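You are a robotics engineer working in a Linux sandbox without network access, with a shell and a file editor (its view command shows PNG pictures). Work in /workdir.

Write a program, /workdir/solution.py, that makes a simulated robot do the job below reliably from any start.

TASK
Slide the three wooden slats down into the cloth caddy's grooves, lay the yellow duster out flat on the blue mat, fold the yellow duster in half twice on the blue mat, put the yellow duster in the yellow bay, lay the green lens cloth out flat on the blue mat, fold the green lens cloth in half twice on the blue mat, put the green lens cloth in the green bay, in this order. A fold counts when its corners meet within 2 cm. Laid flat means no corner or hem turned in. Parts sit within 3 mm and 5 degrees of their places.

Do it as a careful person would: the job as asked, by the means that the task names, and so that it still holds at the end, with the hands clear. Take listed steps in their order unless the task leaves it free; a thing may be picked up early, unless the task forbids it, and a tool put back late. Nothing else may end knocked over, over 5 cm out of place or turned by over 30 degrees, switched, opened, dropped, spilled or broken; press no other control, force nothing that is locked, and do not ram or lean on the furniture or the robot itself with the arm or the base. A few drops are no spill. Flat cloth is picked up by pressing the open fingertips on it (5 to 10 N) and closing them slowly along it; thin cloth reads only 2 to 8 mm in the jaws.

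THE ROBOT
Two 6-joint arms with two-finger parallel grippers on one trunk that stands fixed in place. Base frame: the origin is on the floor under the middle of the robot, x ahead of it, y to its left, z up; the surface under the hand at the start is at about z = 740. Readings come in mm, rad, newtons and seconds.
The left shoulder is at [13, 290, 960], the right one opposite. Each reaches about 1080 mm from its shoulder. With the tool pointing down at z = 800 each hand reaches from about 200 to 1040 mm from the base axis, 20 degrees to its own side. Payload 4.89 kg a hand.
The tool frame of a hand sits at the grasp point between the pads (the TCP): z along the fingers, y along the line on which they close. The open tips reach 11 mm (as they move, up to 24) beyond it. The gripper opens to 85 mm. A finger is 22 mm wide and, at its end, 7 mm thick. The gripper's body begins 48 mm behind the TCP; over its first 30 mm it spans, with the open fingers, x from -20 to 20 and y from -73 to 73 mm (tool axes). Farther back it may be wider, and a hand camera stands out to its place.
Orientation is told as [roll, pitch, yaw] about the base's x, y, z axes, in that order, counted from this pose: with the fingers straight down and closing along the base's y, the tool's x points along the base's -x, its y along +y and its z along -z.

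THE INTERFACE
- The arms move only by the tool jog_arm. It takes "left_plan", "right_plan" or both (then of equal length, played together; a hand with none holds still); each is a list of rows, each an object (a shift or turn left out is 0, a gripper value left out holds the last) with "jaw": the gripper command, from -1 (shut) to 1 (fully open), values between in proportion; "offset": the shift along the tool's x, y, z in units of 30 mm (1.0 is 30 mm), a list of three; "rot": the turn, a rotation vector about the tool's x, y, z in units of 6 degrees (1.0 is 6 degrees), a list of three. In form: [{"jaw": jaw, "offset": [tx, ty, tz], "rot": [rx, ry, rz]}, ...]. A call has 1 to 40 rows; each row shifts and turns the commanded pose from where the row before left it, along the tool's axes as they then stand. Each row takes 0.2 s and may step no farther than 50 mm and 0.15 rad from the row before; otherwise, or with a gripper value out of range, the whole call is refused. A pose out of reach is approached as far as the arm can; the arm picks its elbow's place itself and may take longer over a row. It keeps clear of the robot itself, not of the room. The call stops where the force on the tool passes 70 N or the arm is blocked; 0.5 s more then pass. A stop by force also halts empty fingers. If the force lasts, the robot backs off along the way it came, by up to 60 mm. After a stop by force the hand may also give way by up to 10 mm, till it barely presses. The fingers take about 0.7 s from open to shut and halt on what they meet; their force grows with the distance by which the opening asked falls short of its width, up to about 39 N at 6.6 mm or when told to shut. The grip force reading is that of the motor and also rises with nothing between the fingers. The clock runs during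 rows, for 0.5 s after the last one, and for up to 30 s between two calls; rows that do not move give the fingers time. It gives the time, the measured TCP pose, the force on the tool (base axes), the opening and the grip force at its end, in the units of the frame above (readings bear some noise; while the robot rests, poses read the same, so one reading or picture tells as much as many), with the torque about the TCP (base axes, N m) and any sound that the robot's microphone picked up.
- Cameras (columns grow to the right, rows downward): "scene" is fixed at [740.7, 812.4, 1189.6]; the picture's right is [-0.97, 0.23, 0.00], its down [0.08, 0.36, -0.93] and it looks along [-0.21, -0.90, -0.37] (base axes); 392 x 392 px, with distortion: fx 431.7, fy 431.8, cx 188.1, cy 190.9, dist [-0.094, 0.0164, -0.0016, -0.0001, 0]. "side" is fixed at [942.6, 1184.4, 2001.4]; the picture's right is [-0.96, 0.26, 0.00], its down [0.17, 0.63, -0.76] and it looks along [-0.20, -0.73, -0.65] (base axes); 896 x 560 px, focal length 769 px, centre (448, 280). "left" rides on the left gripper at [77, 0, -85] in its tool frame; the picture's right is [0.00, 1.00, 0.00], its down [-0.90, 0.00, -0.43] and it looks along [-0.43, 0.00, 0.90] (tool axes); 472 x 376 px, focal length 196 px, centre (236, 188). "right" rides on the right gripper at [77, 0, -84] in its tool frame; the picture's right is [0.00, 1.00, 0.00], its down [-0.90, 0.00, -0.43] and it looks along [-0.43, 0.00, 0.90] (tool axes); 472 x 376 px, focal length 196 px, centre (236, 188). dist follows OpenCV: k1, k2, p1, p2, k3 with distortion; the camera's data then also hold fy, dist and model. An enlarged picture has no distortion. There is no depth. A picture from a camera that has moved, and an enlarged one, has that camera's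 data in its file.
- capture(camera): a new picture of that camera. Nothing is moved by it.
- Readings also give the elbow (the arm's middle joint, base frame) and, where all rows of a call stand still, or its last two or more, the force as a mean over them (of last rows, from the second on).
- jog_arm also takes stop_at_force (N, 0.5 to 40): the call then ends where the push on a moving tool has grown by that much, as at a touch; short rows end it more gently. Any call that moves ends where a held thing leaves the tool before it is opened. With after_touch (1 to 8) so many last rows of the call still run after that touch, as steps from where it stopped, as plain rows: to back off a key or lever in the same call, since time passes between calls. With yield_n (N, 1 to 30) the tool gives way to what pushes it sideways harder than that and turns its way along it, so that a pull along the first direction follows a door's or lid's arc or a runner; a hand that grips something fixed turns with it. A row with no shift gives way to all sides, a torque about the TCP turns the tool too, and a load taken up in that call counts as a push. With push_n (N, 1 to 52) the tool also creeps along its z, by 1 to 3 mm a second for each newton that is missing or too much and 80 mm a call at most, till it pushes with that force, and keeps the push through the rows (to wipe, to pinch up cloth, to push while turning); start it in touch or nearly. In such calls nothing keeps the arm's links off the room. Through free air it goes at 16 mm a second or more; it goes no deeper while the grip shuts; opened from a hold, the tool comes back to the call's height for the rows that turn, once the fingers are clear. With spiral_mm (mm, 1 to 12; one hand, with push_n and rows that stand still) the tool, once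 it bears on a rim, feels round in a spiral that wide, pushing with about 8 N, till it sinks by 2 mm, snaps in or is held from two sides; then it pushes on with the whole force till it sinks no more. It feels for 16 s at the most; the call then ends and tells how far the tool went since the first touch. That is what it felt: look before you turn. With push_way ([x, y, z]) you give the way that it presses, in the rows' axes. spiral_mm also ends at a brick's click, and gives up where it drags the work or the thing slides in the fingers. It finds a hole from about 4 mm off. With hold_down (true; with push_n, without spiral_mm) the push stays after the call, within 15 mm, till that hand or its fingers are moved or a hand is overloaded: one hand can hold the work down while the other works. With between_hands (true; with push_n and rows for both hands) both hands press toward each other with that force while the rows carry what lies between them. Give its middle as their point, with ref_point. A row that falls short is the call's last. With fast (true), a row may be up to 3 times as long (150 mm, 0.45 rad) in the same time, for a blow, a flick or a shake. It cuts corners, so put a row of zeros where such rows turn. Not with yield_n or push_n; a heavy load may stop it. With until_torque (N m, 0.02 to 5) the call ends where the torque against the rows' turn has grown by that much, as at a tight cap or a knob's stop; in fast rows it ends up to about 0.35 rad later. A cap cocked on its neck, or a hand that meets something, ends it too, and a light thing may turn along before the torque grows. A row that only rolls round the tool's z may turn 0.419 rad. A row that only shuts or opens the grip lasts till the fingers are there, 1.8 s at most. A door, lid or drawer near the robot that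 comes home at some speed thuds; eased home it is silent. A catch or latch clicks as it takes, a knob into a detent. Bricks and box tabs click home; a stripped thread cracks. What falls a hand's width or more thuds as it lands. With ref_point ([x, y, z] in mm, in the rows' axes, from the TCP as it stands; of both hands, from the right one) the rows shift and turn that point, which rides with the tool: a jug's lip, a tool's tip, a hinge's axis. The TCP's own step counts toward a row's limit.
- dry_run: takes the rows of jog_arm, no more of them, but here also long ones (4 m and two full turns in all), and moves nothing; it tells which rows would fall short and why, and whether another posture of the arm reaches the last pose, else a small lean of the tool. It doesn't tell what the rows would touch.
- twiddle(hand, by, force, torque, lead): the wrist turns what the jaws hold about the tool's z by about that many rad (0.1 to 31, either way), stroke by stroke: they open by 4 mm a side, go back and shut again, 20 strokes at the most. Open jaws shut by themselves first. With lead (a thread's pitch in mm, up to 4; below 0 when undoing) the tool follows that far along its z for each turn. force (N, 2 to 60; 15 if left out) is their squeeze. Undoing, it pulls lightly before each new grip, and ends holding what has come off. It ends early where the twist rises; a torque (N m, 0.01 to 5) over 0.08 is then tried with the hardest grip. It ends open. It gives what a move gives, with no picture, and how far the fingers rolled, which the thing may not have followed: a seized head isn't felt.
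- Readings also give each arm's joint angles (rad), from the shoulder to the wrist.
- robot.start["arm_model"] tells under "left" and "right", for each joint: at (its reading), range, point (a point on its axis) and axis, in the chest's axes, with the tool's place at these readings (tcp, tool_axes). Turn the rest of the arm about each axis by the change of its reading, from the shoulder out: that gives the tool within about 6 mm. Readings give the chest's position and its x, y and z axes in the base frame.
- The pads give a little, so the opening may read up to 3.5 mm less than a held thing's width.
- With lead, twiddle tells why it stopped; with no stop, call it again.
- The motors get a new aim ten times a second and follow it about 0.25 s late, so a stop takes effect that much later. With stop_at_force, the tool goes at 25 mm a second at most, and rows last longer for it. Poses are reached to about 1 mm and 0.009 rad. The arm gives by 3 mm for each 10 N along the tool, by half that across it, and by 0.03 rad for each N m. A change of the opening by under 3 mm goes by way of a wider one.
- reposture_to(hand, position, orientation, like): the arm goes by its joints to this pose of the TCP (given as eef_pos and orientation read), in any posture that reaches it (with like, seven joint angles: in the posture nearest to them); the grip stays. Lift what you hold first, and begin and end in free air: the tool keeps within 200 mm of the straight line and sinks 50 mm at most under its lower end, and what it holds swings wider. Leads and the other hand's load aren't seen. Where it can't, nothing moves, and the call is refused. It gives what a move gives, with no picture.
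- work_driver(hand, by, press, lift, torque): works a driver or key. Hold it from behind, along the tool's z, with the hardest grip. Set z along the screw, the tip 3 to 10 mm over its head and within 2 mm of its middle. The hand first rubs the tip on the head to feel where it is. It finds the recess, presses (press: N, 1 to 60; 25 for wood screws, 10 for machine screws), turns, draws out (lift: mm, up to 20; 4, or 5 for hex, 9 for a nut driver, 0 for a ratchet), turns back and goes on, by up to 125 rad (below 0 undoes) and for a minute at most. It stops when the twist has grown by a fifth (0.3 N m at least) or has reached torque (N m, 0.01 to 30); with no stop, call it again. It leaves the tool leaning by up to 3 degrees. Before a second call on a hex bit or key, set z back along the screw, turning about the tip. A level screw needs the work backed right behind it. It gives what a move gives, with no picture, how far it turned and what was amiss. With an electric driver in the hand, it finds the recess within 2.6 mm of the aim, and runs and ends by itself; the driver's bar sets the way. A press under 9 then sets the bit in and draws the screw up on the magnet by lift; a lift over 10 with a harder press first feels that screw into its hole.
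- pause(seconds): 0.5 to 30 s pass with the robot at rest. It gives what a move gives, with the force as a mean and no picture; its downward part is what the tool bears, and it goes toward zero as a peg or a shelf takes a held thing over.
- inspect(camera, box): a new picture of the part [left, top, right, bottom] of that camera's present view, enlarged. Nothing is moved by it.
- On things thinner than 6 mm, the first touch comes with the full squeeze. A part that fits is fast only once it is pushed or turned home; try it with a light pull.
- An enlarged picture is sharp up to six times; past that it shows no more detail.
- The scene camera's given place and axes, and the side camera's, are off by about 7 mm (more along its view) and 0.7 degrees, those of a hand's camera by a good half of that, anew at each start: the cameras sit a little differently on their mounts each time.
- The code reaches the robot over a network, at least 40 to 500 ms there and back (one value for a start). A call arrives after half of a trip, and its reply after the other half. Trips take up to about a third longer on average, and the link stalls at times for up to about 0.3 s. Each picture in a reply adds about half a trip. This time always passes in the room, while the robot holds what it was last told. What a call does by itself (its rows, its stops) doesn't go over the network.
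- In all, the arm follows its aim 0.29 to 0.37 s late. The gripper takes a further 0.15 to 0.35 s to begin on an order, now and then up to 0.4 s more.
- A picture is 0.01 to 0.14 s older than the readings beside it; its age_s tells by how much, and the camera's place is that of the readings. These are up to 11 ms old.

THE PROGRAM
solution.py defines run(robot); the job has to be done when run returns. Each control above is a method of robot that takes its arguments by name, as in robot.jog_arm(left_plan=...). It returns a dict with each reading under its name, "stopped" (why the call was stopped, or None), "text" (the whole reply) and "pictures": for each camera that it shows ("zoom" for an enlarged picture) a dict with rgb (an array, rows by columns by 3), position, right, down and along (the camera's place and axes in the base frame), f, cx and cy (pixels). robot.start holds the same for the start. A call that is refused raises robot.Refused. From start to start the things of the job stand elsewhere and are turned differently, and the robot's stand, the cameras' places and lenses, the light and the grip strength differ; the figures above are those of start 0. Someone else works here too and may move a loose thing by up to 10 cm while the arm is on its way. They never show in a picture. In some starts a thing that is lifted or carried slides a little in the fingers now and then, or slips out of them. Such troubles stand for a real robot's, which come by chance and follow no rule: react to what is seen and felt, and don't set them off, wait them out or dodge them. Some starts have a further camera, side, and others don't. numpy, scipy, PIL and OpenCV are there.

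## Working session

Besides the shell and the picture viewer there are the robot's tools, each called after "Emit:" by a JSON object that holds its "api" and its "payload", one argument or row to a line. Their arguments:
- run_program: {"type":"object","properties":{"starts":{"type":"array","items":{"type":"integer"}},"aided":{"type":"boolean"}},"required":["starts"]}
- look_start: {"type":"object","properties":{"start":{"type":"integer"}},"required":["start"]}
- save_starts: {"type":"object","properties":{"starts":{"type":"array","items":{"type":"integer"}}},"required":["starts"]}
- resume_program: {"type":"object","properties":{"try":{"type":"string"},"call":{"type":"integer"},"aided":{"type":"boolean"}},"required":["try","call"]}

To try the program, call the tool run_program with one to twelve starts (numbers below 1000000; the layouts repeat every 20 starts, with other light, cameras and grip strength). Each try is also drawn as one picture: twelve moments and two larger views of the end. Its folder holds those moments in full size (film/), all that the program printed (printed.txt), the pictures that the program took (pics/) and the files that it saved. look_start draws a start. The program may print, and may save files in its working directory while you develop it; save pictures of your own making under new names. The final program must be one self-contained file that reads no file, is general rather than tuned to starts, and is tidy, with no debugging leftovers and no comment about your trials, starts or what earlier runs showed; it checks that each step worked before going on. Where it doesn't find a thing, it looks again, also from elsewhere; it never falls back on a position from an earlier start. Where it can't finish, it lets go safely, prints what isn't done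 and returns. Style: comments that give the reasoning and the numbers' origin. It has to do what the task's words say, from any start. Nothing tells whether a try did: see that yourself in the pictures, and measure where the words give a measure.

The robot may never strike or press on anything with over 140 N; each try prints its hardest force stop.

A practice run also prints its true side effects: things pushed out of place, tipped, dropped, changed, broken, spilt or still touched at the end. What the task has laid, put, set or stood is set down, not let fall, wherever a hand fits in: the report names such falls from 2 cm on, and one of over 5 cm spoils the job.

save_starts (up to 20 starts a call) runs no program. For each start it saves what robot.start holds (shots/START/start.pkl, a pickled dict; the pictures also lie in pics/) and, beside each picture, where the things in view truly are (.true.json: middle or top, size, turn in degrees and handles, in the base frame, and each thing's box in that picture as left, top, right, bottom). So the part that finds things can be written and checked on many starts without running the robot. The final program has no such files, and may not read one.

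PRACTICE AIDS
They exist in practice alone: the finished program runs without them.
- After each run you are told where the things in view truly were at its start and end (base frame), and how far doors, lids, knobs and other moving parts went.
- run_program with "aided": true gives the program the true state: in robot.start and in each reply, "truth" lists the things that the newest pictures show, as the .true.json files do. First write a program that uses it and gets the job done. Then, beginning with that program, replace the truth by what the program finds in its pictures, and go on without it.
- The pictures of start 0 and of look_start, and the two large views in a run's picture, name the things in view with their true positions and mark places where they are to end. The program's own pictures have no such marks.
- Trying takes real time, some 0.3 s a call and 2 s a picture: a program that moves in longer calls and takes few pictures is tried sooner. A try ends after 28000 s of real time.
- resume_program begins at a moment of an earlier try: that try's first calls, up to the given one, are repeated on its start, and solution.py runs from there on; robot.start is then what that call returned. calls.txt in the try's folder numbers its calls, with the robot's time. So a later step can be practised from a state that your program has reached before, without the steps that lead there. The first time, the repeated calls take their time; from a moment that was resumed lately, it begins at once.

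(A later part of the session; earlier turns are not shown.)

```bash
cd /workdir; cat src/h_outline.py; sed -n 1,400p src/g_slat_work.py
```

```text
# ---------------------------------------------------------------- a cloth's outline

CLOTH_Z = TABLE_Z + 1.5             # the top of one layer
PACKET_Z = FLOOR_Z + 10             # the edges of four loose layers in a bay
STEP = 2.0                          # an outline has a point every 2 mm


def shading(view, grid, z, inside):
    """Folds show as shading: the slope of log brightness within a mask, in % per mm."""
    rgb, _ = view.sample(view.project(grid.points(z)))
    weight = inside.astype(np.float32)
    light = np.log(rgb[..., :2].sum(axis=-1) + 5) * weight
    light = cv2.GaussianBlur(light, (0, 0), 1.6) / (cv2.GaussianBlur(weight, (0, 0), 1.6) + 1e-4)
    return 100 * np.hypot(*np.gradient(light, grid.cell))


class Corner:
    """A square, sharp corner of an outline: its tip, and the ways in which its two edges leave it."""

    def __init__(self, index, tip, edges, doubt):
        self.index, self.tip, self.edges, self.doubt = index, tip, edges, doubt


class Outline:
    """A cloth as seen from above: a map of it with 1 mm cells, and its rim, anticlockwise."""

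    def __init__(self, view, grid, mask, unseen, z=CLOTH_Z):
        self.grid = grid
        self.view = view  #dev
        self.area = float(mask.sum()) * grid.cell ** 2
        self.middle = grid.xy(np.argwhere(mask).mean(axis=0))
        self.whole = not (grown(mask, 3) & unseen).any()
        self.depth = ndimage.distance_transform_edt(mask) * grid.cell
        contour = max(cv2.findContours(mask.astype(np.uint8), cv2.RETR_EXTERNAL, cv2.CHAIN_APPROX_NONE)[0], key=len)
        rim = ndimage.gaussian_filter1d(grid.xy(contour[:, 0, ::-1]), 1.5, axis=0, mode="wrap")
        if np.sum(rim[:, 0] * np.roll(rim[:, 1], -1) - rim[:, 1] * np.roll(rim[:, 0], -1)) < 0:
            rim = rim[::-1]
        rim = np.r_[rim, rim[:1]]
        length = np.r_[0, np.cumsum(np.linalg.norm(np.diff(rim, axis=0), axis=1))]
        marks = np.arange(0, length[-1], STEP)
        self.rim = np.stack([np.interp(marks, length, rim[:, k]) for k in (0, 1)], axis=1)
        self.shading = shading(view, grid, z, self.depth > 3.5) * (self.depth > 5)
        self.corners = self.find_corners()

    def point(self, index):
        return self.rim[np.asarray(index) % len(self.rim)]

    def line(self, index, sense, first, last):
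        """The straight line through the rim from `first` to `last` mm on: point, way, worst misfit."""
        points = self.point(index + sense * np.arange(int(first / STEP), int(last / STEP) + 1))
        middle = points.mean(axis=0)
        along = np.linalg.svd(points - middle, full_matrices=False)[2][0]
        along = along * np.sign(along @ (points[-1] - points[0]))
        return middle, along, float(np.abs((points - middle) @ left_of(along)).max())

    def bend(self, reach):
        """How far the rim turns to the left at each point, between the chords `reach` mm to either side."""
        n = int(reach / STEP)
        ahead, behind = np.roll(self.rim, -n, axis=0) - self.rim, self.rim - np.roll(self.rim, n, axis=0)
        return wrap(np.arctan2(ahead[:, 1], ahead[:, 0]) - np.arctan2(behind[:, 1], behind[:, 0]))

    def unevenness(self, xy, radius):
        i, j = np.rint(self.grid.index(xy)).astype(int)
        n = int(radius / self.grid.cell)
        patch = np.s_[max(i - n, 0):i + n + 1, max(j - n, 0):j + n + 1]
        values = self.shading[patch][self.depth[patch] > 5]
        return float(np.percentile(values, 92)) if values.size > 30 else 9.0

    def find_corners(self):
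        """A fold that runs out at the hem makes a corner too, but that is blunt, shaded and
        seldom square: each of these adds to the doubt."""
        bend = self.bend(12)
        peaks = (bend > 0.8) & (bend == ndimage.maximum_filter1d(bend, 11, mode="wrap"))
        corners = []
        for i in np.flatnonzero(peaks):
            (p, a, off_a), (q, b, off_b) = (self.line(i, sense, 6, 28) for sense in (1, -1))
            angle = math.degrees(math.acos(np.clip(a @ b, -1, 1)))
            if abs(angle - 90) > 25:
                continue
            tip = p + a * np.linalg.solve(np.c_[a, -b], q - p)[0]
            parts = ((angle - 90) / 12, max(norm(tip - self.rim[i]) - 1.5, 0) / 2.5, max(off_a, off_b) / 2.0,
                     self.unevenness(tip + 16 * (a + b), 14) / 2.5)
            corners.append(Corner(int(i), tip, {1: a, -1: b}, norm(parts)))
        return corners

    def smooth_run(self, corner, sense, most):
        """How far the rim goes on from a corner without a kink."""
        bend = np.abs(self.bend(10))
        steps = np.arange(int(14 / STEP), int(most / STEP))
        kinks = np.flatnonzero(bend[(corner.index + sense * steps) % len(bend)] > 0.4)
        return STEP * steps[kinks[0]] + 6 if len(kinks) else most


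def find_outline(view, colour, near, mat, caddy):
    """The largest patch of that colour round `near` that lies on the mat and outside the caddy."""
    grid = Grid.around(near, 290, 1.0)
    points = grid.points(CLOTH_Z)
    label = view.classes_at(points)
    allowed = (mat.room(points) > -60) & (caddy.distance(points) > 0)
    # Seen aslant, the liners show beyond the caddy's walls.
    allowed &= caddy.distance(view.on_level(view.project(points), FLOOR_Z)) > 0
    parts = grid.blobs(opened(closed((label == colour) & allowed, 3), 3), 3000)
    if not parts:
        return None
    border = np.ones(grid.shape, bool)
    border[1:-1, 1:-1] = False
    return Outline(view, grid, ndimage.binary_fill_holes(parts[0]), (label == UNSEEN) | border)


def outline_in_bay(view, colour, caddy):
    """The packet in its bay. Its liner has the same hue but is purer: by 0.3 in log B/G if yellow, by
    0.11 in log R/G if green. The limit lies halfway, counted from the tint in the bay's middle."""
    grid = Grid.around(caddy.bay(colour), 130, 1.0)
    points = grid.points(PACKET_Z)
    rgb, seen = view.sample(view.project(points))
    rgb = cv2.GaussianBlur(rgb, (0, 0), 1.5)
    tint, purer = (chroma(rgb)[1], 0.3) if colour == YELLOW else (chroma(rgb)[0], 0.11)
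    tint = tint - np.median(tint[np.linalg.norm(points[..., :2] - caddy.bay(colour), axis=-1) < 40])
    parts = grid.blobs(opened(seen & (colour_classes(rgb) == colour) & (tint > -0.55 * purer), 7), 3000)
    return Outline(view, grid, ndimage.binary_fill_holes(parts[0]), ~seen, PACKET_Z) if parts else None


class Quad:
    """The four straight hems that best fit an outline, anticlockwise; hem k runs from corner k to k + 1."""

    def __init__(self, outline):
        rim = outline.rim
        corners = cv2.boxPoints(cv2.minAreaRect(rim.astype(np.float32))).astype(float)
        if left_of(corners[1] - corners[0]) @ (corners[2] - corners[1]) < 0:
            corners = corners[::-1]
        slopes, shifts = (m.reshape(-1, 1) for m in np.meshgrid(np.linspace(-0.2, 0.2, 41), np.arange(-8.0, 36.0)))
        for _ in range(2):
            lines = []
            for a, b in zip(corners, np.roll(corners, -1, axis=0)):
                along, length = unit(b - a), norm(b - a)
                s, d = (rim - a) @ along, (rim - a) @ left_of(along)
                near = (s > 0) & (s < length) & (d < 0.3 * length)
                off = d[near] - shifts - slopes * (s[near] - length / 2)
                # Cloth can be missing inside a hem's line but can't lie outside it.
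                best = np.argmax(np.sum(np.exp(-(off / 2.5) ** 2) - 0.5 * (off < -5), axis=1))
                lines.append(((a + b) / 2 + shifts[best] * left_of(along), unit(along + slopes[best] * left_of(along))))
            corners = np.array([p + a * np.linalg.lstsq(np.c_[a, -b], q - p, rcond=None)[0][0]
                                for (p, a), (q, b) in zip(lines[-1:] + lines[:-1], lines)])
        self.corners, self.middle = corners, corners.mean(axis=0)
        steps = np.roll(corners, -1, axis=0) - corners
        self.sides = np.linalg.norm(steps, axis=1)
        self.along = steps / self.sides[:, None]
        self.inward = np.array([left_of(along) for along in self.along])
        self.skew = float(np.degrees(np.arcsin(np.abs(np.sum(self.along * np.roll(self.along, 1, axis=0), axis=1)).max())))
        # How far the rim stays away from each corner and from each hem, and how far it sticks out.
        self.corner_gaps = np.array([np.linalg.norm(rim - c, axis=1).min() for c in corners])
        self.hem_gaps = np.array([max(np.linalg.norm(rim - (c + s * step), axis=1).min() for s in np.linspace(0.06, 0.94, 30))
                                  for c, step in zip(corners, steps)])
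        self.excess = float(np.max([(c - rim) @ inward for c, inward in zip(corners, self.inward)]))

    def ends(self, k):
        """Hem k's two corners, each with the way along the hem from it."""
        return (self.corners[k], self.along[k]), (self.corners[(k + 1) % 4], -self.along[k])

    def hem_middle(self, k):
        return (self.corners[k % 4] + self.corners[(k + 1) % 4]) / 2

    def hem_toward(self, direction):
        return int(np.argmin(self.inward @ direction))


# ---------------------------------------------------------------- standing a fallen slat up

SLAT_HOLD = 4.0                     # the TCP grips this far under a slat's top: 27 mm of pad on it
SLAT_JAW = 34.0                     # 11 mm to spare a side, and narrow enough between neighbours
CARRY_Z = 855.0                     # a carried slat just clears the seated ones, so a slip is a short fall
UPRIGHT = np.diag([1.0, -1.0, -1.0])    # a slat's axes in a tool that holds it from straight above


def hand_points(gap):
    """Points all over the fingers and the front of the gripper's body, in the tool's axes."""
    heights = np.arange(0.0, 70.0, 5.0)
    halves, thicks = (np.interp(heights, FINGER_SHAPE[:, 0], FINGER_SHAPE[:, k]) for k in (1, 2))
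    fingers = [(x * half, side * (gap / 2 + y * thick), tip_length(gap) - height)
               for height, half, thick in zip(heights, halves, thicks)
               for x in np.linspace(-1, 1, 5) for y in (0, 0.5, 1) for side in (1, -1)]
    return np.array(fingers + [(x, y, -48) for x in (-20, 0, 20) for y in np.linspace(-73, 73, 19)])


def gap_to_solids(points, caddy, slats):
    """How far the nearest of these points is from the caddy's walls and from these slats."""
    walls = np.maximum(np.abs(caddy.distance(points) + 3) - 3, points[:, 2] - RIM_Z)
    return float(min([walls.min()] + [slat.distance(points).min() for slat in slats]))


class SlatRescue:
    """Takes up a slat however it lies and stands it on a free part of the mat."""

    def __init__(self, site):
        self.site, self.arms = site, site.arms

    def free_place(self):
        """The middle of a free strip of mat along x that both hands reach."""
        grid = WHOLE_TABLE
        room = ndimage.minimum_filter1d(self.site.free_map(), int(SLAT_LONG / grid.cell), axis=0)
        score = np.minimum(room, 55) - 0.06 * np.linalg.norm(grid.points(0)[..., :2] - (560, 0), axis=-1)
        return grid.xy(np.unravel_index(np.argmax(score), grid.shape))

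    def holds(self, hand, width=SLAT_THICK):
        """The pads give, so the opening reads up to 3.5 mm less than the width."""
        return -4.5 < self.arms.opening(hand) - width < 2.5

    def set_down(self, hand, held):
        arms, place = self.arms, self.free_place()
        poses = [held.tool_for(Slat.standing(place, angle)) for angle in (math.pi, 0.0)]
        pose = next((p for p in poses if arms.can(hand, p, p.raised(80))), poses[0])
        arms.travel({hand: pose.raised(12)}, over=CARRY_Z)
        arms.move({hand: pose.raised(-8)}, speed=20, stop_at_force=4)
        arms.jaws({hand: SLAT_JAW})
        arms.move({hand: arms.aim[hand].raised(70)}, speed=120)

    def examine(self, near, angle, known):
        """Looks from above and from both sides, which tells a slat's height and how it is rolled."""
        views = [self.arms.look_at(at(near, TABLE_Z + 20), 270, aslant=slant * left_of(way(angle)))
                 for slant in (0.0, 0.55, -0.55)]
        return fit_fallen_slat(views, near, angle, known, self.site)

    def grips(self, slat, known):
        """Grips for which the fingers have room: across its thickness if an edge is up, or across its
        width, toward one end, if a face is up. Each is the hand, its pose, that width and the jaws' gap."""
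        caddy = self.site.caddy
        for across, into, offsets, bites in ((1, 2, (0, 30, -30, 55, -55), (27, 17)),
                                             (2, 1, (55, -55, 70, -70, 40, -40, 25, -25), (14, 10, 7))):
            z = -np.sign(slat.axes[2, into]) * slat.axes[:, into]
            width = SLAT_SIZE[across]
            for spare, bite, offset, flip in itertools.product((22, 12), bites, offsets, (1, -1)):
                x = flip * slat.axes[:, 0]
                tips = slat.centre + offset * slat.axes[:, 0] + (bite - SLAT_SIZE[into] / 2) * z
                pose = Pose(tips - tip_length(width) * z, np.c_[x, np.cross(z, x), z])
                points = pose.p + np.r_[hand_points(width), hand_points(width + spare)] @ pose.axes.T
                floor = np.where(caddy.distance(points) < 0, FLOOR_Z, TABLE_Z)
                if z[2] < -0.6 and np.all(points[:, 2] > floor) and gap_to_solids(points, caddy, known) > 2:
                    for hand in sorted(HANDS, key=lambda h: norm((pose.p - ARM_FOOT[h])[:2])):
                        if self.arms.can(hand, pose, pose.backed(60), pose.at_height(SAFE_Z)):
                            yield hand, pose, width, width + spare

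    def drag_clear(self, slat, known):
        """Where no finger fits beside it, a fingertip on top of it draws it into the open."""
        arms, site = self.arms, self.site
        along = np.linspace(-0.5, 0.5, 30)[:, None] * SLAT_LONG * slat.axes[:, 0]
        rim = np.concatenate([slat.centre + along + side * SLAT_HIGH / 2 * slat.axes[:, 2] for side in (-1, 0, 1)])
        shifts = [at(way(slat.angle + k * math.pi / 4) * 30, 0) for k in range(8)]
        shift = max(shifts, key=lambda s: sum(min(gap_to_solids(part + s, site.caddy, known), 25, site.mat.room(part + s).min())
                                              for part in np.split(rim, 9)))
        for hand, yaw in itertools.product(HANDS[::-1], (slat.angle, slat.angle + math.pi)):
            pose = on_tips(slat.centre, tool_axes(yaw))
            if arms.can(hand, pose, pose.moved(shift)):
                arms.travel({hand: pose.raised(45)}, gaps={hand: 0.0})
                arms.move({hand: pose}, speed=25, stop_at_force=4)
                arms.move({hand: arms.aim[hand].moved(shift)}, speed=25, push_n=5)
                arms.move({hand: arms.aim[hand].raised(70)}, speed=120)
                return

    def hand_over(self, giver, centre):
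        """The hands meet at right angles over free mat, each leaning 45 degrees to its own side, and
        the second takes the slat across its thickness. `centre` is the slat's, in the giver's axes.
        Returns the slat in the second hand's axes, or None."""
        arms, taker = self.arms, other(giver)
        meeting = at(self.free_place(), CARRY_Z)
        options = []
        for yaws in itertools.product((0.0, math.pi), repeat=2):
            give, take = (tool_axes(yaw, (0.0, SIDE[h] * math.pi / 4)) for h, yaw in zip((giver, taker), yaws))
            aside = np.sign(centre[0]) * (85 - abs(centre[0])) * give[:, 0]     # 45 mm between the bodies
            give = Pose(meeting - give @ centre, give)
            take = Pose(meeting + aside, take).backed(SLAT_HIGH / 2 - SLAT_HOLD)
            if arms.can(giver, give, give.backed(60)) and arms.can(taker, take, take.backed(60)):
                options.append((Posture(giver, give).gap_to(Posture(taker, take)), give, take))
        if not options:
            raise Trouble("the hands can't meet to turn a slat")
        room, give, take = max(options, key=lambda option: option[0])
        note("handover", giver, meeting, round(room))  #dev
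        arms.travel({giver: give, taker: take.backed(60)}, over=CARRY_Z, gaps={taker: SLAT_JAW}, still=1)
        arms.settle({giver: give, taker: take.backed(60)}, within=1.5)
        if self.holds(giver, SLAT_HIGH) and not arms.move({taker: take}, speed=25, stop_at_force=6):
            arms.jaws({taker: 0.0})
        spy(arms, "scene", meeting, 150, "handover")  #dev
        if not self.holds(taker):
            arms.jaws({taker: SLAT_JAW})
            arms.move({taker: take.backed(60)}, speed=100)
            return None
        arms.jaws({giver: SLAT_HIGH + 22})
        arms.move({giver: give.backed(60)}, speed=100)
        arms.travel({giver: arms.rest_poses(giver)[0]})
        return Slat(take.axes.T @ (meeting - take.p) - UP * SLAT_HIGH / 2, UPRIGHT)

    def stand_up(self, near, angle, known):
        arms = self.arms
        slat = self.examine(near, angle, known)
        if slat is None:
            return
        grip = next(self.grips(slat, known), None)
        note("grip", grip and (grip[0], grip[1].p, grip[2:]))  #dev
        if grip is None:
            return self.drag_clear(slat, known)
        hand, pose, width, gap = grip
        arms.travel({hand: pose.backed(45)}, gaps={hand: gap}, still=1)
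        arms.move({hand: pose}, speed=25, stop_at_force=6)
        centre = pose.axes.T @ (slat.centre - arms.aim[hand].p) * (1, 0, 1)
        if norm(arms.aim[hand].p - pose.p) < 5:
            arms.jaws({hand: 0.0})
        if not self.holds(hand, width):
            arms.jaws({hand: gap})
            arms.move({hand: pose.backed(60)}, speed=100)
            return
        arms.move({hand: [pose.raised(10), pose.at_height(CARRY_Z + 20)]}, speed=80)
        if width == SLAT_THICK:
            return self.set_down(hand, Slat(centre - UP * SLAT_HIGH / 2, UPRIGHT))
        held = self.hand_over(hand, centre)
        if held is not None:
            return self.set_down(other(hand), held)
        arms.travel({hand: Pose(at(self.free_place(), TABLE_Z + 45), pose.axes)}, over=CARRY_Z, aside=True)
        arms.clear_hands()


# ---------------------------------------------------------------- slats into grooves

RIM_TIP = math.radians(4.5)         # puts a slat's ends 14 mm apart in height


class SlatWork(SlatRescue):
    """Puts the slats into the grooves with the right hand, on whose side the caddy stands."""

    hand = "right"

    def run(self):
        site = self.site
        empty = [1, 0, -1]
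        slats = find_slats(site.all_views(), site.mat, site.caddy, 3)
        for _ in range(12):
            while slats and self.put_in(slats.pop(0), empty, slats):
                empty.pop(0)
            view = site.see_caddy(0, 420, yaw=-math.pi / 2)
            # A slat that fell into its groove by itself counts once it is felt to be down.
            empty = [k for k in (1, 0, -1)
                     if not slat_in_groove(view, site.caddy, k) or k in empty and not self.press_home(k)]
            note("empty", empty)  #dev
            if not empty:
                return
            views = site.survey()
            slats = find_slats(views, site.mat, site.caddy, len(empty))
            # A fallen slat comes first, since it may lie on another one or on the caddy.
            known = self.seated(empty) + slats
            fallen = len(slats) < len(empty) and find_fallen_slat(views, known, site)
            if fallen:
                self.stand_up(*fallen, known)
                slats = []
        raise Trouble(f"{len(empty)} of the grooves stayed empty")

    def seated(self, empty):
        return [seated_slat(self.site.caddy, k) for k in (1, 0, -1) if k not in empty]

    def put_in(self, slat, empty, others):
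        """Brings the slat into the first of the empty grooves. Tells whether that went as meant."""
        seen = self.see_standing(slat)
        grip = seen and self.best_grip(seen[0], self.lean_for(empty[0]))
        if grip is None:
            self.stand_up(slat.middle[:2], slat.angle, self.seated(empty) + others)
            return False
        held = self.pick(*seen, grip)
        return held is not None and self.insert(held, empty[0])

    def lean_for(self, k):
        """A groove close to the robot is reached only with the wrist leaning along the slat."""
        for lean in (0.0, 0.15, 0.3, 0.4):
            held = Slat.standing((0, 0), 0.0).seen_from(self.grip_pose(Slat.standing((0, 0), 0.0), 0.0, lean))
            if self.arms.can(self.hand, self.entry_pose(held, k, 0, FLOOR_Z, 0), self.entry_pose(held, k, 0, RIM_Z + 22, RIM_TIP)):
                return lean
        raise Trouble("a groove is out of reach")

    @staticmethod
    def grip_pose(slat, flip, lean):
        """Across the slat's middle; the camera's side, and the lean, are along it or flipped."""
        return Pose(slat.middle - UP * SLAT_HOLD, tool_axes(slat.angle + flip + math.pi, lean * way(slat.angle + flip)))

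    def best_grip(self, slat, lean):
        """From whichever side twists the wrist less on the way to the caddy."""
        poses = [self.grip_pose(slat, flip, lean) for flip in (0.0, math.pi)]
        poses = [p for p in poses if self.arms.can(self.hand, p, p.raised(120))]
        return min(poses, key=lambda p: abs(Posture(self.hand, p).roll + 0.6), default=None)

    def see_standing(self, slat):
        """The slat's exact place, and the level way out from under any cloth on one of its ends.
        None if it doesn't stand there, within this hand's reach."""
        arms, hand = self.arms, self.hand
        grip = self.best_grip(slat, 0.0)
        if grip is None:
            return None
        overview = grip.moved(-45 * grip.axes[:, 0]).at_height(960)
        arms.travel({hand: overview if arms.can(hand, overview) else grip.at_height(900)}, gaps={hand: SLAT_JAW}, still=1)
        view = arms.look(hand, MIDDLE_BOX)
        slat = fit_slat(view, slat, (12, 5, 3))
        if slat is None:
            return None
        # A slat that lies flat shows wood beside what would be its top.
        line = slat.middle + np.outer(np.linspace(-70, 70, 15), slat.axes[:, 0])
        beside = np.array([line + side * 17 * slat.axes[:, 1] for side in (1, -1)])
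        if (view.classes_at(beside) == WOOD).mean(axis=1).max() > 0.5:
            return None
        ends = slat.middle + np.outer((1, -1), np.linspace(50, 86, 10))[..., None] * slat.axes[:, 0]
        hidden = np.isin(view.classes_at(ends), (YELLOW, GREEN)).mean(axis=1) > 0.35
        return slat, (int(hidden[1]) - int(hidden[0])) * slat.axes[:, 0]

    def way_out(self, slat, grip, out):
        """Lifted straight up, a slat takes cloth along that lies on it. So its free end rises
        first, and it is drawn out lengthwise."""
        if norm(out):
            foot = slat.centre - out * SLAT_LONG / 2 - UP * SLAT_HIGH / 2
            swing = turn(0.4 * np.cross(out, UP))
            tipped = Pose(foot + swing @ (grip.p - foot), swing @ grip.axes).raised(3)
            path = [grip.raised(3), tipped, tipped.moved(80 * out), tipped.moved(80 * out).raised(45)]
            if self.arms.can(self.hand, *path):
                return path
        return [grip.raised(8), grip.at_height(CARRY_Z)]

    def pick(self, slat, out, grip):
        """Lifts the slat. Returns it in the tool's axes, or None if it wasn't got."""
        arms, hand = self.arms, self.hand
        # A last look with the tips just over it, in case it was moved meanwhile.
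        arms.travel({hand: grip.raised(40)}, over=850, still=1)
        along = at(way(heading(grip.axes[:, 0])), 0)
        if np.any(arms.look(hand).classes_at((slat.middle + np.outer([25, 35, 45], along))[None]) == MAT):
            return None
        if not arms.move({hand: grip}, speed=25, stop_at_force=8):
            arms.settle({hand: grip}, within=1.5)
            arms.jaws({hand: 0.0})
        if not self.holds(hand):
            arms.jaws({hand: SLAT_JAW})
            arms.move({hand: grip.raised(80)}, speed=100)
            return None
        # The pads have squared it up; its x is counted toward the camera.
        held = Slat.standing(slat.middle, heading(along)).seen_from(Pose(arms.measured(hand).p, grip.axes))
        held = Slat(held.middle * (1, 0, 1), held.axes)
        # How it looks now, while it still stands, is the yardstick for any sliding later.
        seen = self.see_in_hand(held)
        self.bias = np.zeros(3) if seen is None else np.clip(seen.middle - held.middle, -4, 4)
        note("picked", round(grip.axes[2, 0], 2), out, seen and self.bias)  #dev
        arms.move({hand: self.way_out(slat, grip, out)}, speed=120)
        return held

    def see_in_hand(self, held):
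        tool = self.arms.measured(self.hand)
        view = self.arms.look(self.hand, (140, 0, 332, 190))
        for slid in (0, 12, -12):
            guess = Slat(tool.p + tool.axes @ (held.middle + slid * held.axes[:, 0]), tool.axes @ held.axes)
            seen = fit_slat(view, guess, (5, 2, 1.5), True)
            if seen is not None:
                return seen.seen_from(tool)
        return None

    def as_now_held(self, held):
        """The slat as it sits in the fingers after any sliding along its length."""
        seen = self.see_in_hand(held)
        slid = 0.0 if seen is None else (seen.middle - self.bias - held.middle) @ held.axes[:, 0]
        note("held", seen and (seen.middle - self.bias - held.middle, np.degrees(rotvec_between(held.axes, seen.axes))))  #dev
        return Slat(held.middle + slid * (abs(slid) > 1.5) * held.axes[:, 0], held.axes)

    def entry_pose(self, held, k, out, height, tip):
        """The tool's pose with the slat over groove k, tipped down by `tip` at the camera's end,
        that end's lower corner `out` from the wall's inner face and at `height`."""
        caddy = self.site.caddy
        toward = caddy.across * np.sign(caddy.across[1])
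        axes = turn([0, 0, heading(toward)]) @ turn([0, tip, 0])
        corner = at(caddy.groove(k) + toward * (CADDY_WIDE / 2 - CADDY_FLOOR - out), height)
        return held.tool_for(Slat(corner - axes @ np.array([SLAT_LONG / 2, 0, -SLAT_HIGH]), axes))

    def insert(self, held, k):
        """The slat is only 1 mm shorter than the caddy is wide inside, but the ribs are 6 mm deep.
        So one end goes between its ribs first, 3 mm short of the wall, slides up to the wall, and
        the other end then comes down in its place."""
        arms, hand, site, tip = self.arms, self.hand, self.site, RIM_TIP
        for _ in range(2):
            arms.travel({hand: self.entry_pose(held, k, 3, RIM_Z + 22, tip)}, over=CARRY_Z, still=1)
            # The caddy may have been pushed. A leaning hand sees too little of it from here.
            if self.holds(hand) and not site.check_caddy(arms.look(hand)):
                site.see_caddy(k * BAY_PITCH / 2, 240, yaw=-math.pi / 2)
                arms.travel({hand: self.entry_pose(held, k, 3, RIM_Z + 22, tip)}, over=CARRY_Z, still=1)
            if not self.holds(hand):
                return False
            held = self.as_now_held(held)
            over = self.entry_pose(held, k, 3, RIM_Z + 3, tip)
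            arms.move({hand: over}, speed=40)
            arms.settle({hand: over}, within=0.8)
            stages = ((3, -4, tip), (-1, -4, tip), (-0.7, -5, tip / 2), (-0.3, -6, 0), (0.2, -10, 0))
            path = [self.entry_pose(held, k, out, RIM_Z + height, tipped) for out, height, tipped in stages]
            seat = self.entry_pose(held, k, 0.5, FLOOR_Z, 0)
            if not arms.move({hand: path}, speed=10, stop_at_force=12):
                arms.move({hand: seat.raised(-5)}, speed=25, stop_at_force=12)
            short = arms.measured(hand).p[2] - seat.p[2]
            note("seat", k, round(short, 1))  #dev
            # Stopped by the rim it would be 36 mm short; a few mm mean that it slid in the fingers.
            if short < 12.0:
                gripped = self.holds(hand)
                arms.jaws({hand: SLAT_JAW})
                arms.move({hand: arms.aim[hand].raised(70)}, speed=150)
                return gripped and (short < 1.5 or self.press_home(k))
            arms.move({hand: arms.aim[hand].at_height(over.p[2] + 8)}, speed=40)
        # It sits askew in the fingers: stood on the mat, it can be gripped afresh.
        self.set_down(hand, held)
        return False

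    def press_home(self, k):
        """Presses on the slat with the shut fingertips. Tells whether its top is where it belongs."""
        arms, hand = self.arms, self.hand
        slat = seated_slat(self.site.caddy, k)
        flip = math.pi * (slat.axes[1, 0] < 0)
        top = on_tips(slat.middle, self.grip_pose(slat, flip, self.lean_for(k)).axes)
        arms.travel({hand: top.raised(50)}, over=CARRY_Z, gaps={hand: 0.0})
        arms.move({hand: top.raised(-8)}, speed=20, stop_at_force=12)
        proud = arms.measured(hand).p[2] - top.p[2]
        note("proud", proud)  #dev
        arms.move({hand: top.raised(60)}, speed=100)
        return abs(proud) < 3.0
```

Emit:
{"api": "run_program", "payload": {
  "starts": [41,42,43,45,47,49,50,53,54,56,58,59],
  "aided": true
}}

```text
start 41: the program ran to its end; ended at 1502 s after 745 calls; force stops 0; side effects: none; picture: runs/037_start41/film.png
truly, at the start (base frame, mm): cloth caddy middle [675.0, -200.0, 760.0], turned -91.0 degrees; caddy slat middle [531.0, 81.0, 763.0], turned -120.0 degrees; caddy slat middle [659.0, 37.0, 763.0], turned -116.0 degrees; caddy slat middle [820.0, 39.0, 763.0], turned -131.0 degrees; yellow duster middle [605.0, 215.0, 756.0]; blue mat top [720.0, 50.0, 740.0], turned 90.0 degrees; yellow bay top [581.0, -199.0, 744.0], turned -1.0 degrees; green lens cloth middle [642.0, -487.0, 756.0]; green bay top [769.0, -201.0, 744.0], turned -1.0 degrees
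truly, at the end (base frame, mm): cloth caddy middle [677.0, -193.0, 760.0], turned -91.0 degrees; caddy slat middle [865.0, -197.0, 767.0], turned 89.0 degrees; caddy slat middle [677.0, -194.0, 767.0], turned 89.0 degrees; caddy slat middle [489.0, -191.0, 767.0], turned 89.0 degrees; yellow duster middle [639.0, 133.0, 746.0]; blue mat top [720.0, 50.0, 740.0], turned 90.0 degrees; yellow bay top [583.0, -192.0, 744.0], turned -1.0 degrees; green lens cloth middle [642.0, -487.0, 756.0]; green bay top [771.0, -195.0, 744.0], turned -1.0 degrees; red t-shirt middle [806.0, 531.0, 774.0]
Done: the slats
EXC TimeoutError('time cap')

start 42: the program ran to its end; ended at 1501 s after 734 calls; force stops 0; side effects: none; picture: runs/037_start42/film.png
truly, at the start (base frame, mm): cloth caddy middle [540.0, -180.0, 760.0], turned -89.0 degrees; caddy slat middle [426.0, 74.0, 763.0], turned -88.0 degrees; caddy slat middle [481.0, 123.0, 763.0], turned 89.0 degrees; caddy slat middle [565.0, 75.0, 763.0], turned 111.0 degrees; yellow duster middle [454.0, 266.0, 756.0]; blue mat top [570.0, 100.0, 740.0], turned 90.0 degrees; yellow bay top [446.0, -182.0, 744.0], turned 1.0 degrees; green lens cloth middle [492.0, -437.0, 756.0]; green bay top [634.0, -179.0, 744.0], turned 1.0 degrees
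truly, at the end (base frame, mm): cloth caddy middle [542.0, -180.0, 760.0], turned -89.0 degrees; caddy slat middle [542.0, -180.0, 767.0], turned 91.0 degrees; caddy slat middle [354.0, -183.0, 767.0], turned -89.0 degrees; caddy slat middle [730.0, -177.0, 767.0], turned 91.0 degrees; yellow duster middle [443.0, -173.0, 749.0]; blue mat top [570.0, 100.0, 740.0], turned 90.0 degrees; yellow bay top [448.0, -181.0, 744.0], turned 1.0 degrees; green lens cloth middle [602.0, 115.0, 745.0]; green bay top [636.0, -178.0, 744.0], turned 1.0 degrees; red t-shirt middle [656.0, 582.0, 774.0]; orange t-shirt middle [873.0, 593.0, 771.0]
Done: the slats
Done: the yellow duster
EXC TimeoutError('time cap')

start 43: the program ran to its end; ended at 1503 s after 690 calls; force stops 0; side effects: green wiper is still touched; picture: runs/037_start43/film.png
truly, at the start (base frame, mm): cloth caddy middle [460.0, -223.0, 760.0], turned -89.0 degrees; caddy slat middle [342.0, 32.0, 763.0], turned 82.0 degrees; caddy slat middle [452.0, 9.0, 763.0], turned -101.0 degrees; caddy slat middle [613.0, -10.0, 763.0], turned -82.0 degrees; yellow duster middle [404.0, 213.0, 754.0]; blue mat top [520.0, 50.0, 740.0], turned 90.0 degrees; yellow bay top [366.0, -225.0, 744.0], turned 1.0 degrees; green lens cloth middle [442.0, -487.0, 756.0]; green bay top [554.0, -222.0, 744.0], turned 1.0 degrees
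truly, at the end (base frame, mm): cloth caddy middle [463.0, -221.0, 760.0], turned -89.0 degrees; caddy slat middle [462.0, -221.0, 767.0], turned -89.0 degrees; caddy slat middle [651.0, -218.0, 767.0], turned 91.0 degrees; caddy slat middle [275.0, -224.0, 767.0], turned -89.0 degrees; yellow duster middle [368.0, -213.0, 749.0]; blue mat top [520.0, 50.0, 740.0], turned 90.0 degrees; yellow bay top [369.0, -222.0, 744.0], turned 1.0 degrees; green lens cloth middle [401.0, 112.0, 892.0]; green bay top [557.0, -219.0, 744.0], turned 1.0 degrees
Done: the slats
Done: the yellow duster
EXC TimeoutError('time cap')

start 45: the program ran to its end; ended at 521 s after 295 calls; force stops 0; side effects: none; picture: runs/037_start45/film.png
truly, at the start (base frame, mm): cloth caddy middle [421.0, -184.0, 760.0], turned -91.0 degrees; caddy slat middle [308.0, 53.0, 763.0], turned 140.0 degrees; caddy slat middle [407.0, 28.0, 763.0], turned -91.0 degrees; caddy slat middle [490.0, 64.0, 763.0], turned 104.0 degrees; yellow duster middle [354.0, 263.0, 754.0]; blue mat top [470.0, 100.0, 740.0], turned 90.0 degrees; yellow bay top [327.0, -182.0, 744.0], turned -1.0 degrees; green lens cloth middle [392.0, -437.0, 756.0]; green bay top [515.0, -186.0, 744.0], turned -1.0 degrees
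truly, at the end (base frame, mm): cloth caddy middle [419.0, -183.0, 760.0], turned -91.0 degrees; caddy slat middle [419.0, -182.0, 767.0], turned 89.0 degrees; caddy slat middle [231.0, -180.0, 767.0], turned 89.0 degrees; caddy slat middle [607.0, -187.0, 767.0], turned 89.0 degrees; yellow duster middle [320.0, -174.0, 749.0]; blue mat top [470.0, 100.0, 740.0], turned 90.0 degrees; yellow bay top [325.0, -181.0, 744.0], turned -1.0 degrees; green lens cloth middle [507.0, -185.0, 749.0]; green bay top [513.0, -185.0, 744.0], turned -1.0 degrees; red t-shirt middle [556.0, 581.0, 774.0]
Done: the slats
Done: the yellow duster
Done: the green lens cloth

start 47: the program ran to its end; ended at 1504 s after 758 calls; force stops 0; side effects: green wiper is still touched; picture: runs/037_start47/film.png
truly, at the start (base frame, mm): cloth caddy middle [532.0, -201.0, 760.0], turned -90.0 degrees; caddy slat middle [404.0, 54.0, 763.0], turned 106.0 degrees; caddy slat middle [494.0, 43.0, 763.0], turned -80.0 degrees; caddy slat middle [652.0, 94.0, 763.0], turned 3.0 degrees; yellow duster middle [454.0, 263.0, 754.0]; blue mat top [570.0, 100.0, 740.0], turned 90.0 degrees; yellow bay top [438.0, -202.0, 744.0], turned 0.0 degrees; green lens cloth middle [492.0, -437.0, 756.0]; green bay top [626.0, -201.0, 744.0], turned 0.0 degrees
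truly, at the end (base frame, mm): cloth caddy middle [536.0, -199.0, 760.0], turned -90.0 degrees; caddy slat middle [348.0, -198.0, 767.0], turned 90.0 degrees; caddy slat middle [725.0, -200.0, 767.0], turned -90.0 degrees; caddy slat middle [537.0, -199.0, 767.0], turned -90.0 degrees; yellow duster middle [438.0, -197.0, 749.0]; blue mat top [570.0, 100.0, 740.0], turned 90.0 degrees; yellow bay top [442.0, -199.0, 744.0], turned 0.0 degrees; green lens cloth middle [571.0, 124.0, 745.0]; green bay top [630.0, -199.0, 744.0], turned 0.0 degrees
Done: the slats
Done: the yellow duster
EXC TimeoutError('time cap')

start 49: the program ran to its end; ended at 1500 s after 722 calls; force stops 0; side effects: green wiper is still touched; picture: runs/037_start49/film.png
truly, at the start (base frame, mm): cloth caddy middle [527.0, -196.0, 760.0], turned -90.0 degrees; caddy slat middle [347.0, 124.0, 763.0], turned -84.0 degrees; caddy slat middle [638.0, 68.0, 763.0], turned -69.0 degrees; caddy slat middle [440.0, 93.0, 763.0], turned -120.0 degrees; yellow duster middle [454.0, 263.0, 754.0]; blue mat top [570.0, 100.0, 740.0], turned 90.0 degrees; yellow bay top [433.0, -195.0, 744.0], turned 0.0 degrees; green lens cloth middle [492.0, -437.0, 756.0]; green bay top [621.0, -196.0, 744.0], turned 0.0 degrees
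truly, at the end (base frame, mm): cloth caddy middle [526.0, -194.0, 760.0], turned -90.0 degrees; caddy slat middle [526.0, -194.0, 767.0], turned 90.0 degrees; caddy slat middle [338.0, -194.0, 767.0], turned -90.0 degrees; caddy slat middle [714.0, -195.0, 767.0], turned 90.0 degrees; yellow duster middle [434.0, -186.0, 749.0]; blue mat top [570.0, 100.0, 740.0], turned 90.0 degrees; yellow bay top [432.0, -194.0, 744.0], turned 0.0 degrees; green lens cloth middle [505.0, 124.0, 744.0]; green bay top [620.0, -194.0, 744.0], turned 0.0 degrees; red t-shirt middle [656.0, 581.0, 774.0]
Done: the slats
Done: the yellow duster
EXC TimeoutError('time cap')

start 50: the program ran to its end; ended at 1050 s after 482 calls; force stops 0; side effects: none; picture: runs/037_start50/film.png
truly, at the start (base frame, mm): cloth caddy middle [498.0, -216.0, 760.0], turned -89.0 degrees; caddy slat middle [599.0, -83.0, 763.0], turned -1.0 degrees; caddy slat middle [323.0, 125.0, 763.0], turned -115.0 degrees; caddy slat middle [503.0, 83.0, 763.0], turned 148.0 degrees; yellow duster middle [409.0, 218.0, 759.0]; blue mat top [520.0, 50.0, 740.0], turned 90.0 degrees; yellow bay top [404.0, -217.0, 744.0], turned 1.0 degrees; green lens cloth middle [442.0, -487.0, 756.0]; green bay top [592.0, -215.0, 744.0], turned 1.0 degrees
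truly, at the end (base frame, mm): cloth caddy middle [497.0, -215.0, 760.0], turned -89.0 degrees; caddy slat middle [497.0, -216.0, 767.0], turned -89.0 degrees; caddy slat middle [309.0, -218.0, 767.0], turned 91.0 degrees; caddy slat middle [685.0, -213.0, 767.0], turned 91.0 degrees; yellow duster middle [400.0, -216.0, 748.0]; blue mat top [520.0, 50.0, 740.0], turned 90.0 degrees; yellow bay top [403.0, -217.0, 744.0], turned 1.0 degrees; green lens cloth middle [582.0, -212.0, 749.0]; green bay top [591.0, -214.0, 744.0], turned 1.0 degrees; red t-shirt middle [606.0, 531.0, 774.0]
Done: the slats
Done: the yellow duster
Done: the green lens cloth

start 53: the program ran to its end; ended at 862 s after 453 calls; force stops 0; side effects: none; picture: runs/037_start53/film.png
truly, at the start (base frame, mm): cloth caddy middle [635.0, -200.0, 760.0], turned -90.0 degrees; caddy slat middle [465.0, 28.0, 763.0], turned -93.0 degrees; caddy slat middle [629.0, 1.0, 763.0], turned -83.0 degrees; caddy slat middle [535.0, 79.0, 763.0], turned -100.0 degrees; yellow duster middle [555.0, 265.0, 755.0]; blue mat top [670.0, 100.0, 740.0], turned 90.0 degrees; yellow bay top [541.0, -200.0, 744.0], turned 0.0 degrees; green lens cloth middle [592.0, -436.0, 756.0]; green bay top [729.0, -200.0, 744.0], turned 0.0 degrees
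truly, at the end (base frame, mm): cloth caddy middle [634.0, -198.0, 760.0], turned -90.0 degrees; caddy slat middle [634.0, -198.0, 767.0], turned 90.0 degrees; caddy slat middle [446.0, -198.0, 767.0], turned -90.0 degrees; caddy slat middle [822.0, -198.0, 767.0], turned 90.0 degrees; yellow duster middle [543.0, -196.0, 748.0]; blue mat top [670.0, 100.0, 740.0], turned 90.0 degrees; yellow bay top [540.0, -198.0, 744.0], turned 0.0 degrees; green lens cloth middle [721.0, -188.0, 748.0]; green bay top [728.0, -198.0, 744.0], turned 0.0 degrees
Done: the slats
Done: the yellow duster
Done: the green lens cloth

start 54: the program ran to its end; ended at 641 s after 318 calls; force stops 0; side effects: none; picture: runs/037_start54/film.png
truly, at the start (base frame, mm): cloth caddy middle [535.0, -200.0, 760.0], turned -90.0 degrees; caddy slat middle [462.0, -59.0, 763.0], turned -11.0 degrees; caddy slat middle [495.0, 155.0, 763.0], turned -94.0 degrees; caddy slat middle [610.0, 98.0, 763.0], turned 47.0 degrees; yellow duster middle [453.0, 265.0, 756.0]; blue mat top [570.0, 100.0, 740.0], turned 90.0 degrees; yellow bay top [441.0, -200.0, 744.0], turned 0.0 degrees; green lens cloth middle [492.0, -437.0, 756.0]; green bay top [629.0, -200.0, 744.0], turned 0.0 degrees
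truly, at the end (base frame, mm): cloth caddy middle [536.0, -196.0, 760.0], turned -90.0 degrees; caddy slat middle [724.0, -197.0, 767.0], turned -90.0 degrees; caddy slat middle [348.0, -196.0, 767.0], turned 90.0 degrees; caddy slat middle [537.0, -196.0, 767.0], turned -90.0 degrees; yellow duster middle [437.0, -193.0, 748.0]; blue mat top [570.0, 100.0, 740.0], turned 90.0 degrees; yellow bay top [442.0, -196.0, 744.0], turned 0.0 degrees; green lens cloth middle [639.0, -192.0, 749.0]; green bay top [630.0, -197.0, 744.0], turned 0.0 degrees
Done: the slats
Done: the yellow duster
Done: the green lens cloth

start 56: the program ran to its end; ended at 1501 s after 659 calls; force stops 0; side effects: none; picture: runs/037_start56/film.png
truly, at the start (base frame, mm): cloth caddy middle [648.0, -171.0, 760.0], turned -90.0 degrees; caddy slat middle [546.0, 68.0, 763.0], turned -101.0 degrees; caddy slat middle [785.0, -13.0, 763.0], turned 172.0 degrees; caddy slat middle [697.0, 109.0, 763.0], turned 52.0 degrees; yellow duster middle [554.0, 263.0, 754.0]; blue mat top [670.0, 100.0, 740.0], turned 90.0 degrees; yellow bay top [554.0, -171.0, 744.0], turned 0.0 degrees; green lens cloth middle [592.0, -436.0, 756.0]; green bay top [742.0, -170.0, 744.0], turned 0.0 degrees
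truly, at the end (base frame, mm): cloth caddy middle [644.0, -167.0, 760.0], turned -89.0 degrees; caddy slat middle [833.0, -166.0, 767.0], turned 91.0 degrees; caddy slat middle [457.0, -170.0, 767.0], turned 91.0 degrees; caddy slat middle [644.0, -168.0, 767.0], turned -89.0 degrees; yellow duster middle [545.0, -162.0, 749.0]; blue mat top [670.0, 100.0, 740.0], turned 90.0 degrees; yellow bay top [550.0, -168.0, 744.0], turned 1.0 degrees; green lens cloth middle [590.0, 155.0, 745.0]; green bay top [738.0, -166.0, 744.0], turned 1.0 degrees
Done: the slats
Done: the yellow duster
EXC TimeoutError('time cap')

start 58: the program ran to its end; ended at 1502 s after 680 calls; force stops 0; side effects: none; picture: runs/037_start58/film.png
truly, at the start (base frame, mm): cloth caddy middle [565.0, -237.0, 760.0], turned -88.0 degrees; caddy slat middle [463.0, -9.0, 763.0], turned -53.0 degrees; caddy slat middle [578.0, 35.0, 763.0], turned -81.0 degrees; caddy slat middle [702.0, -34.0, 763.0], turned -48.0 degrees; yellow duster middle [504.0, 213.0, 754.0]; blue mat top [620.0, 50.0, 740.0], turned 90.0 degrees; yellow bay top [471.0, -240.0, 744.0], turned 2.0 degrees; green lens cloth middle [542.0, -486.0, 756.0]; green bay top [659.0, -234.0, 744.0], turned 2.0 degrees
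truly, at the end (base frame, mm): cloth caddy middle [564.0, -234.0, 760.0], turned -88.0 degrees; caddy slat middle [564.0, -235.0, 767.0], turned -88.0 degrees; caddy slat middle [375.0, -241.0, 767.0], turned -88.0 degrees; caddy slat middle [752.0, -228.0, 767.0], turned -88.0 degrees; yellow duster middle [469.0, -237.0, 749.0]; blue mat top [620.0, 50.0, 740.0], turned 90.0 degrees; green lens cloth middle [542.0, -486.0, 756.0]; green bay top [658.0, -231.0, 744.0], turned 2.0 degrees; red t-shirt middle [706.0, 532.0, 774.0]
Done: the slats
Done: the yellow duster
EXC TimeoutError('time cap')

start 59: the program ran to its end; ended at 1501 s after 729 calls; force stops 0; side effects: green wiper is still touched; picture: runs/037_start59/film.png
truly, at the start (base frame, mm): cloth caddy middle [435.0, -250.0, 760.0], turned -90.0 degrees; caddy slat middle [303.0, 49.0, 763.0], turned 48.0 degrees; caddy slat middle [403.0, -38.0, 763.0], turned -82.0 degrees; caddy slat middle [496.0, -25.0, 763.0], turned -73.0 degrees; yellow duster middle [356.0, 213.0, 755.0]; blue mat top [470.0, 50.0, 740.0], turned 90.0 degrees; yellow bay top [341.0, -250.0, 744.0], turned 0.0 degrees; green lens cloth middle [392.0, -487.0, 756.0]; green bay top [529.0, -250.0, 744.0], turned 0.0 degrees
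truly, at the end (base frame, mm): cloth caddy middle [439.0, -246.0, 760.0], turned -90.0 degrees; caddy slat middle [627.0, -245.0, 767.0], turned -90.0 degrees; caddy slat middle [252.0, -247.0, 767.0], turned -90.0 degrees; caddy slat middle [439.0, -245.0, 767.0], turned -90.0 degrees; yellow duster middle [341.0, -244.0, 749.0]; blue mat top [470.0, 50.0, 740.0], turned 90.0 degrees; yellow bay top [345.0, -246.0, 744.0], turned 0.0 degrees; green lens cloth middle [573.0, 73.0, 742.0]; green bay top [533.0, -245.0, 744.0], turned 0.0 degrees; red t-shirt middle [556.0, 531.0, 774.0]; orange t-shirt middle [773.0, 543.0, 771.0]
Done: the slats
Done: the yellow duster
EXC TimeoutError('time cap')
```

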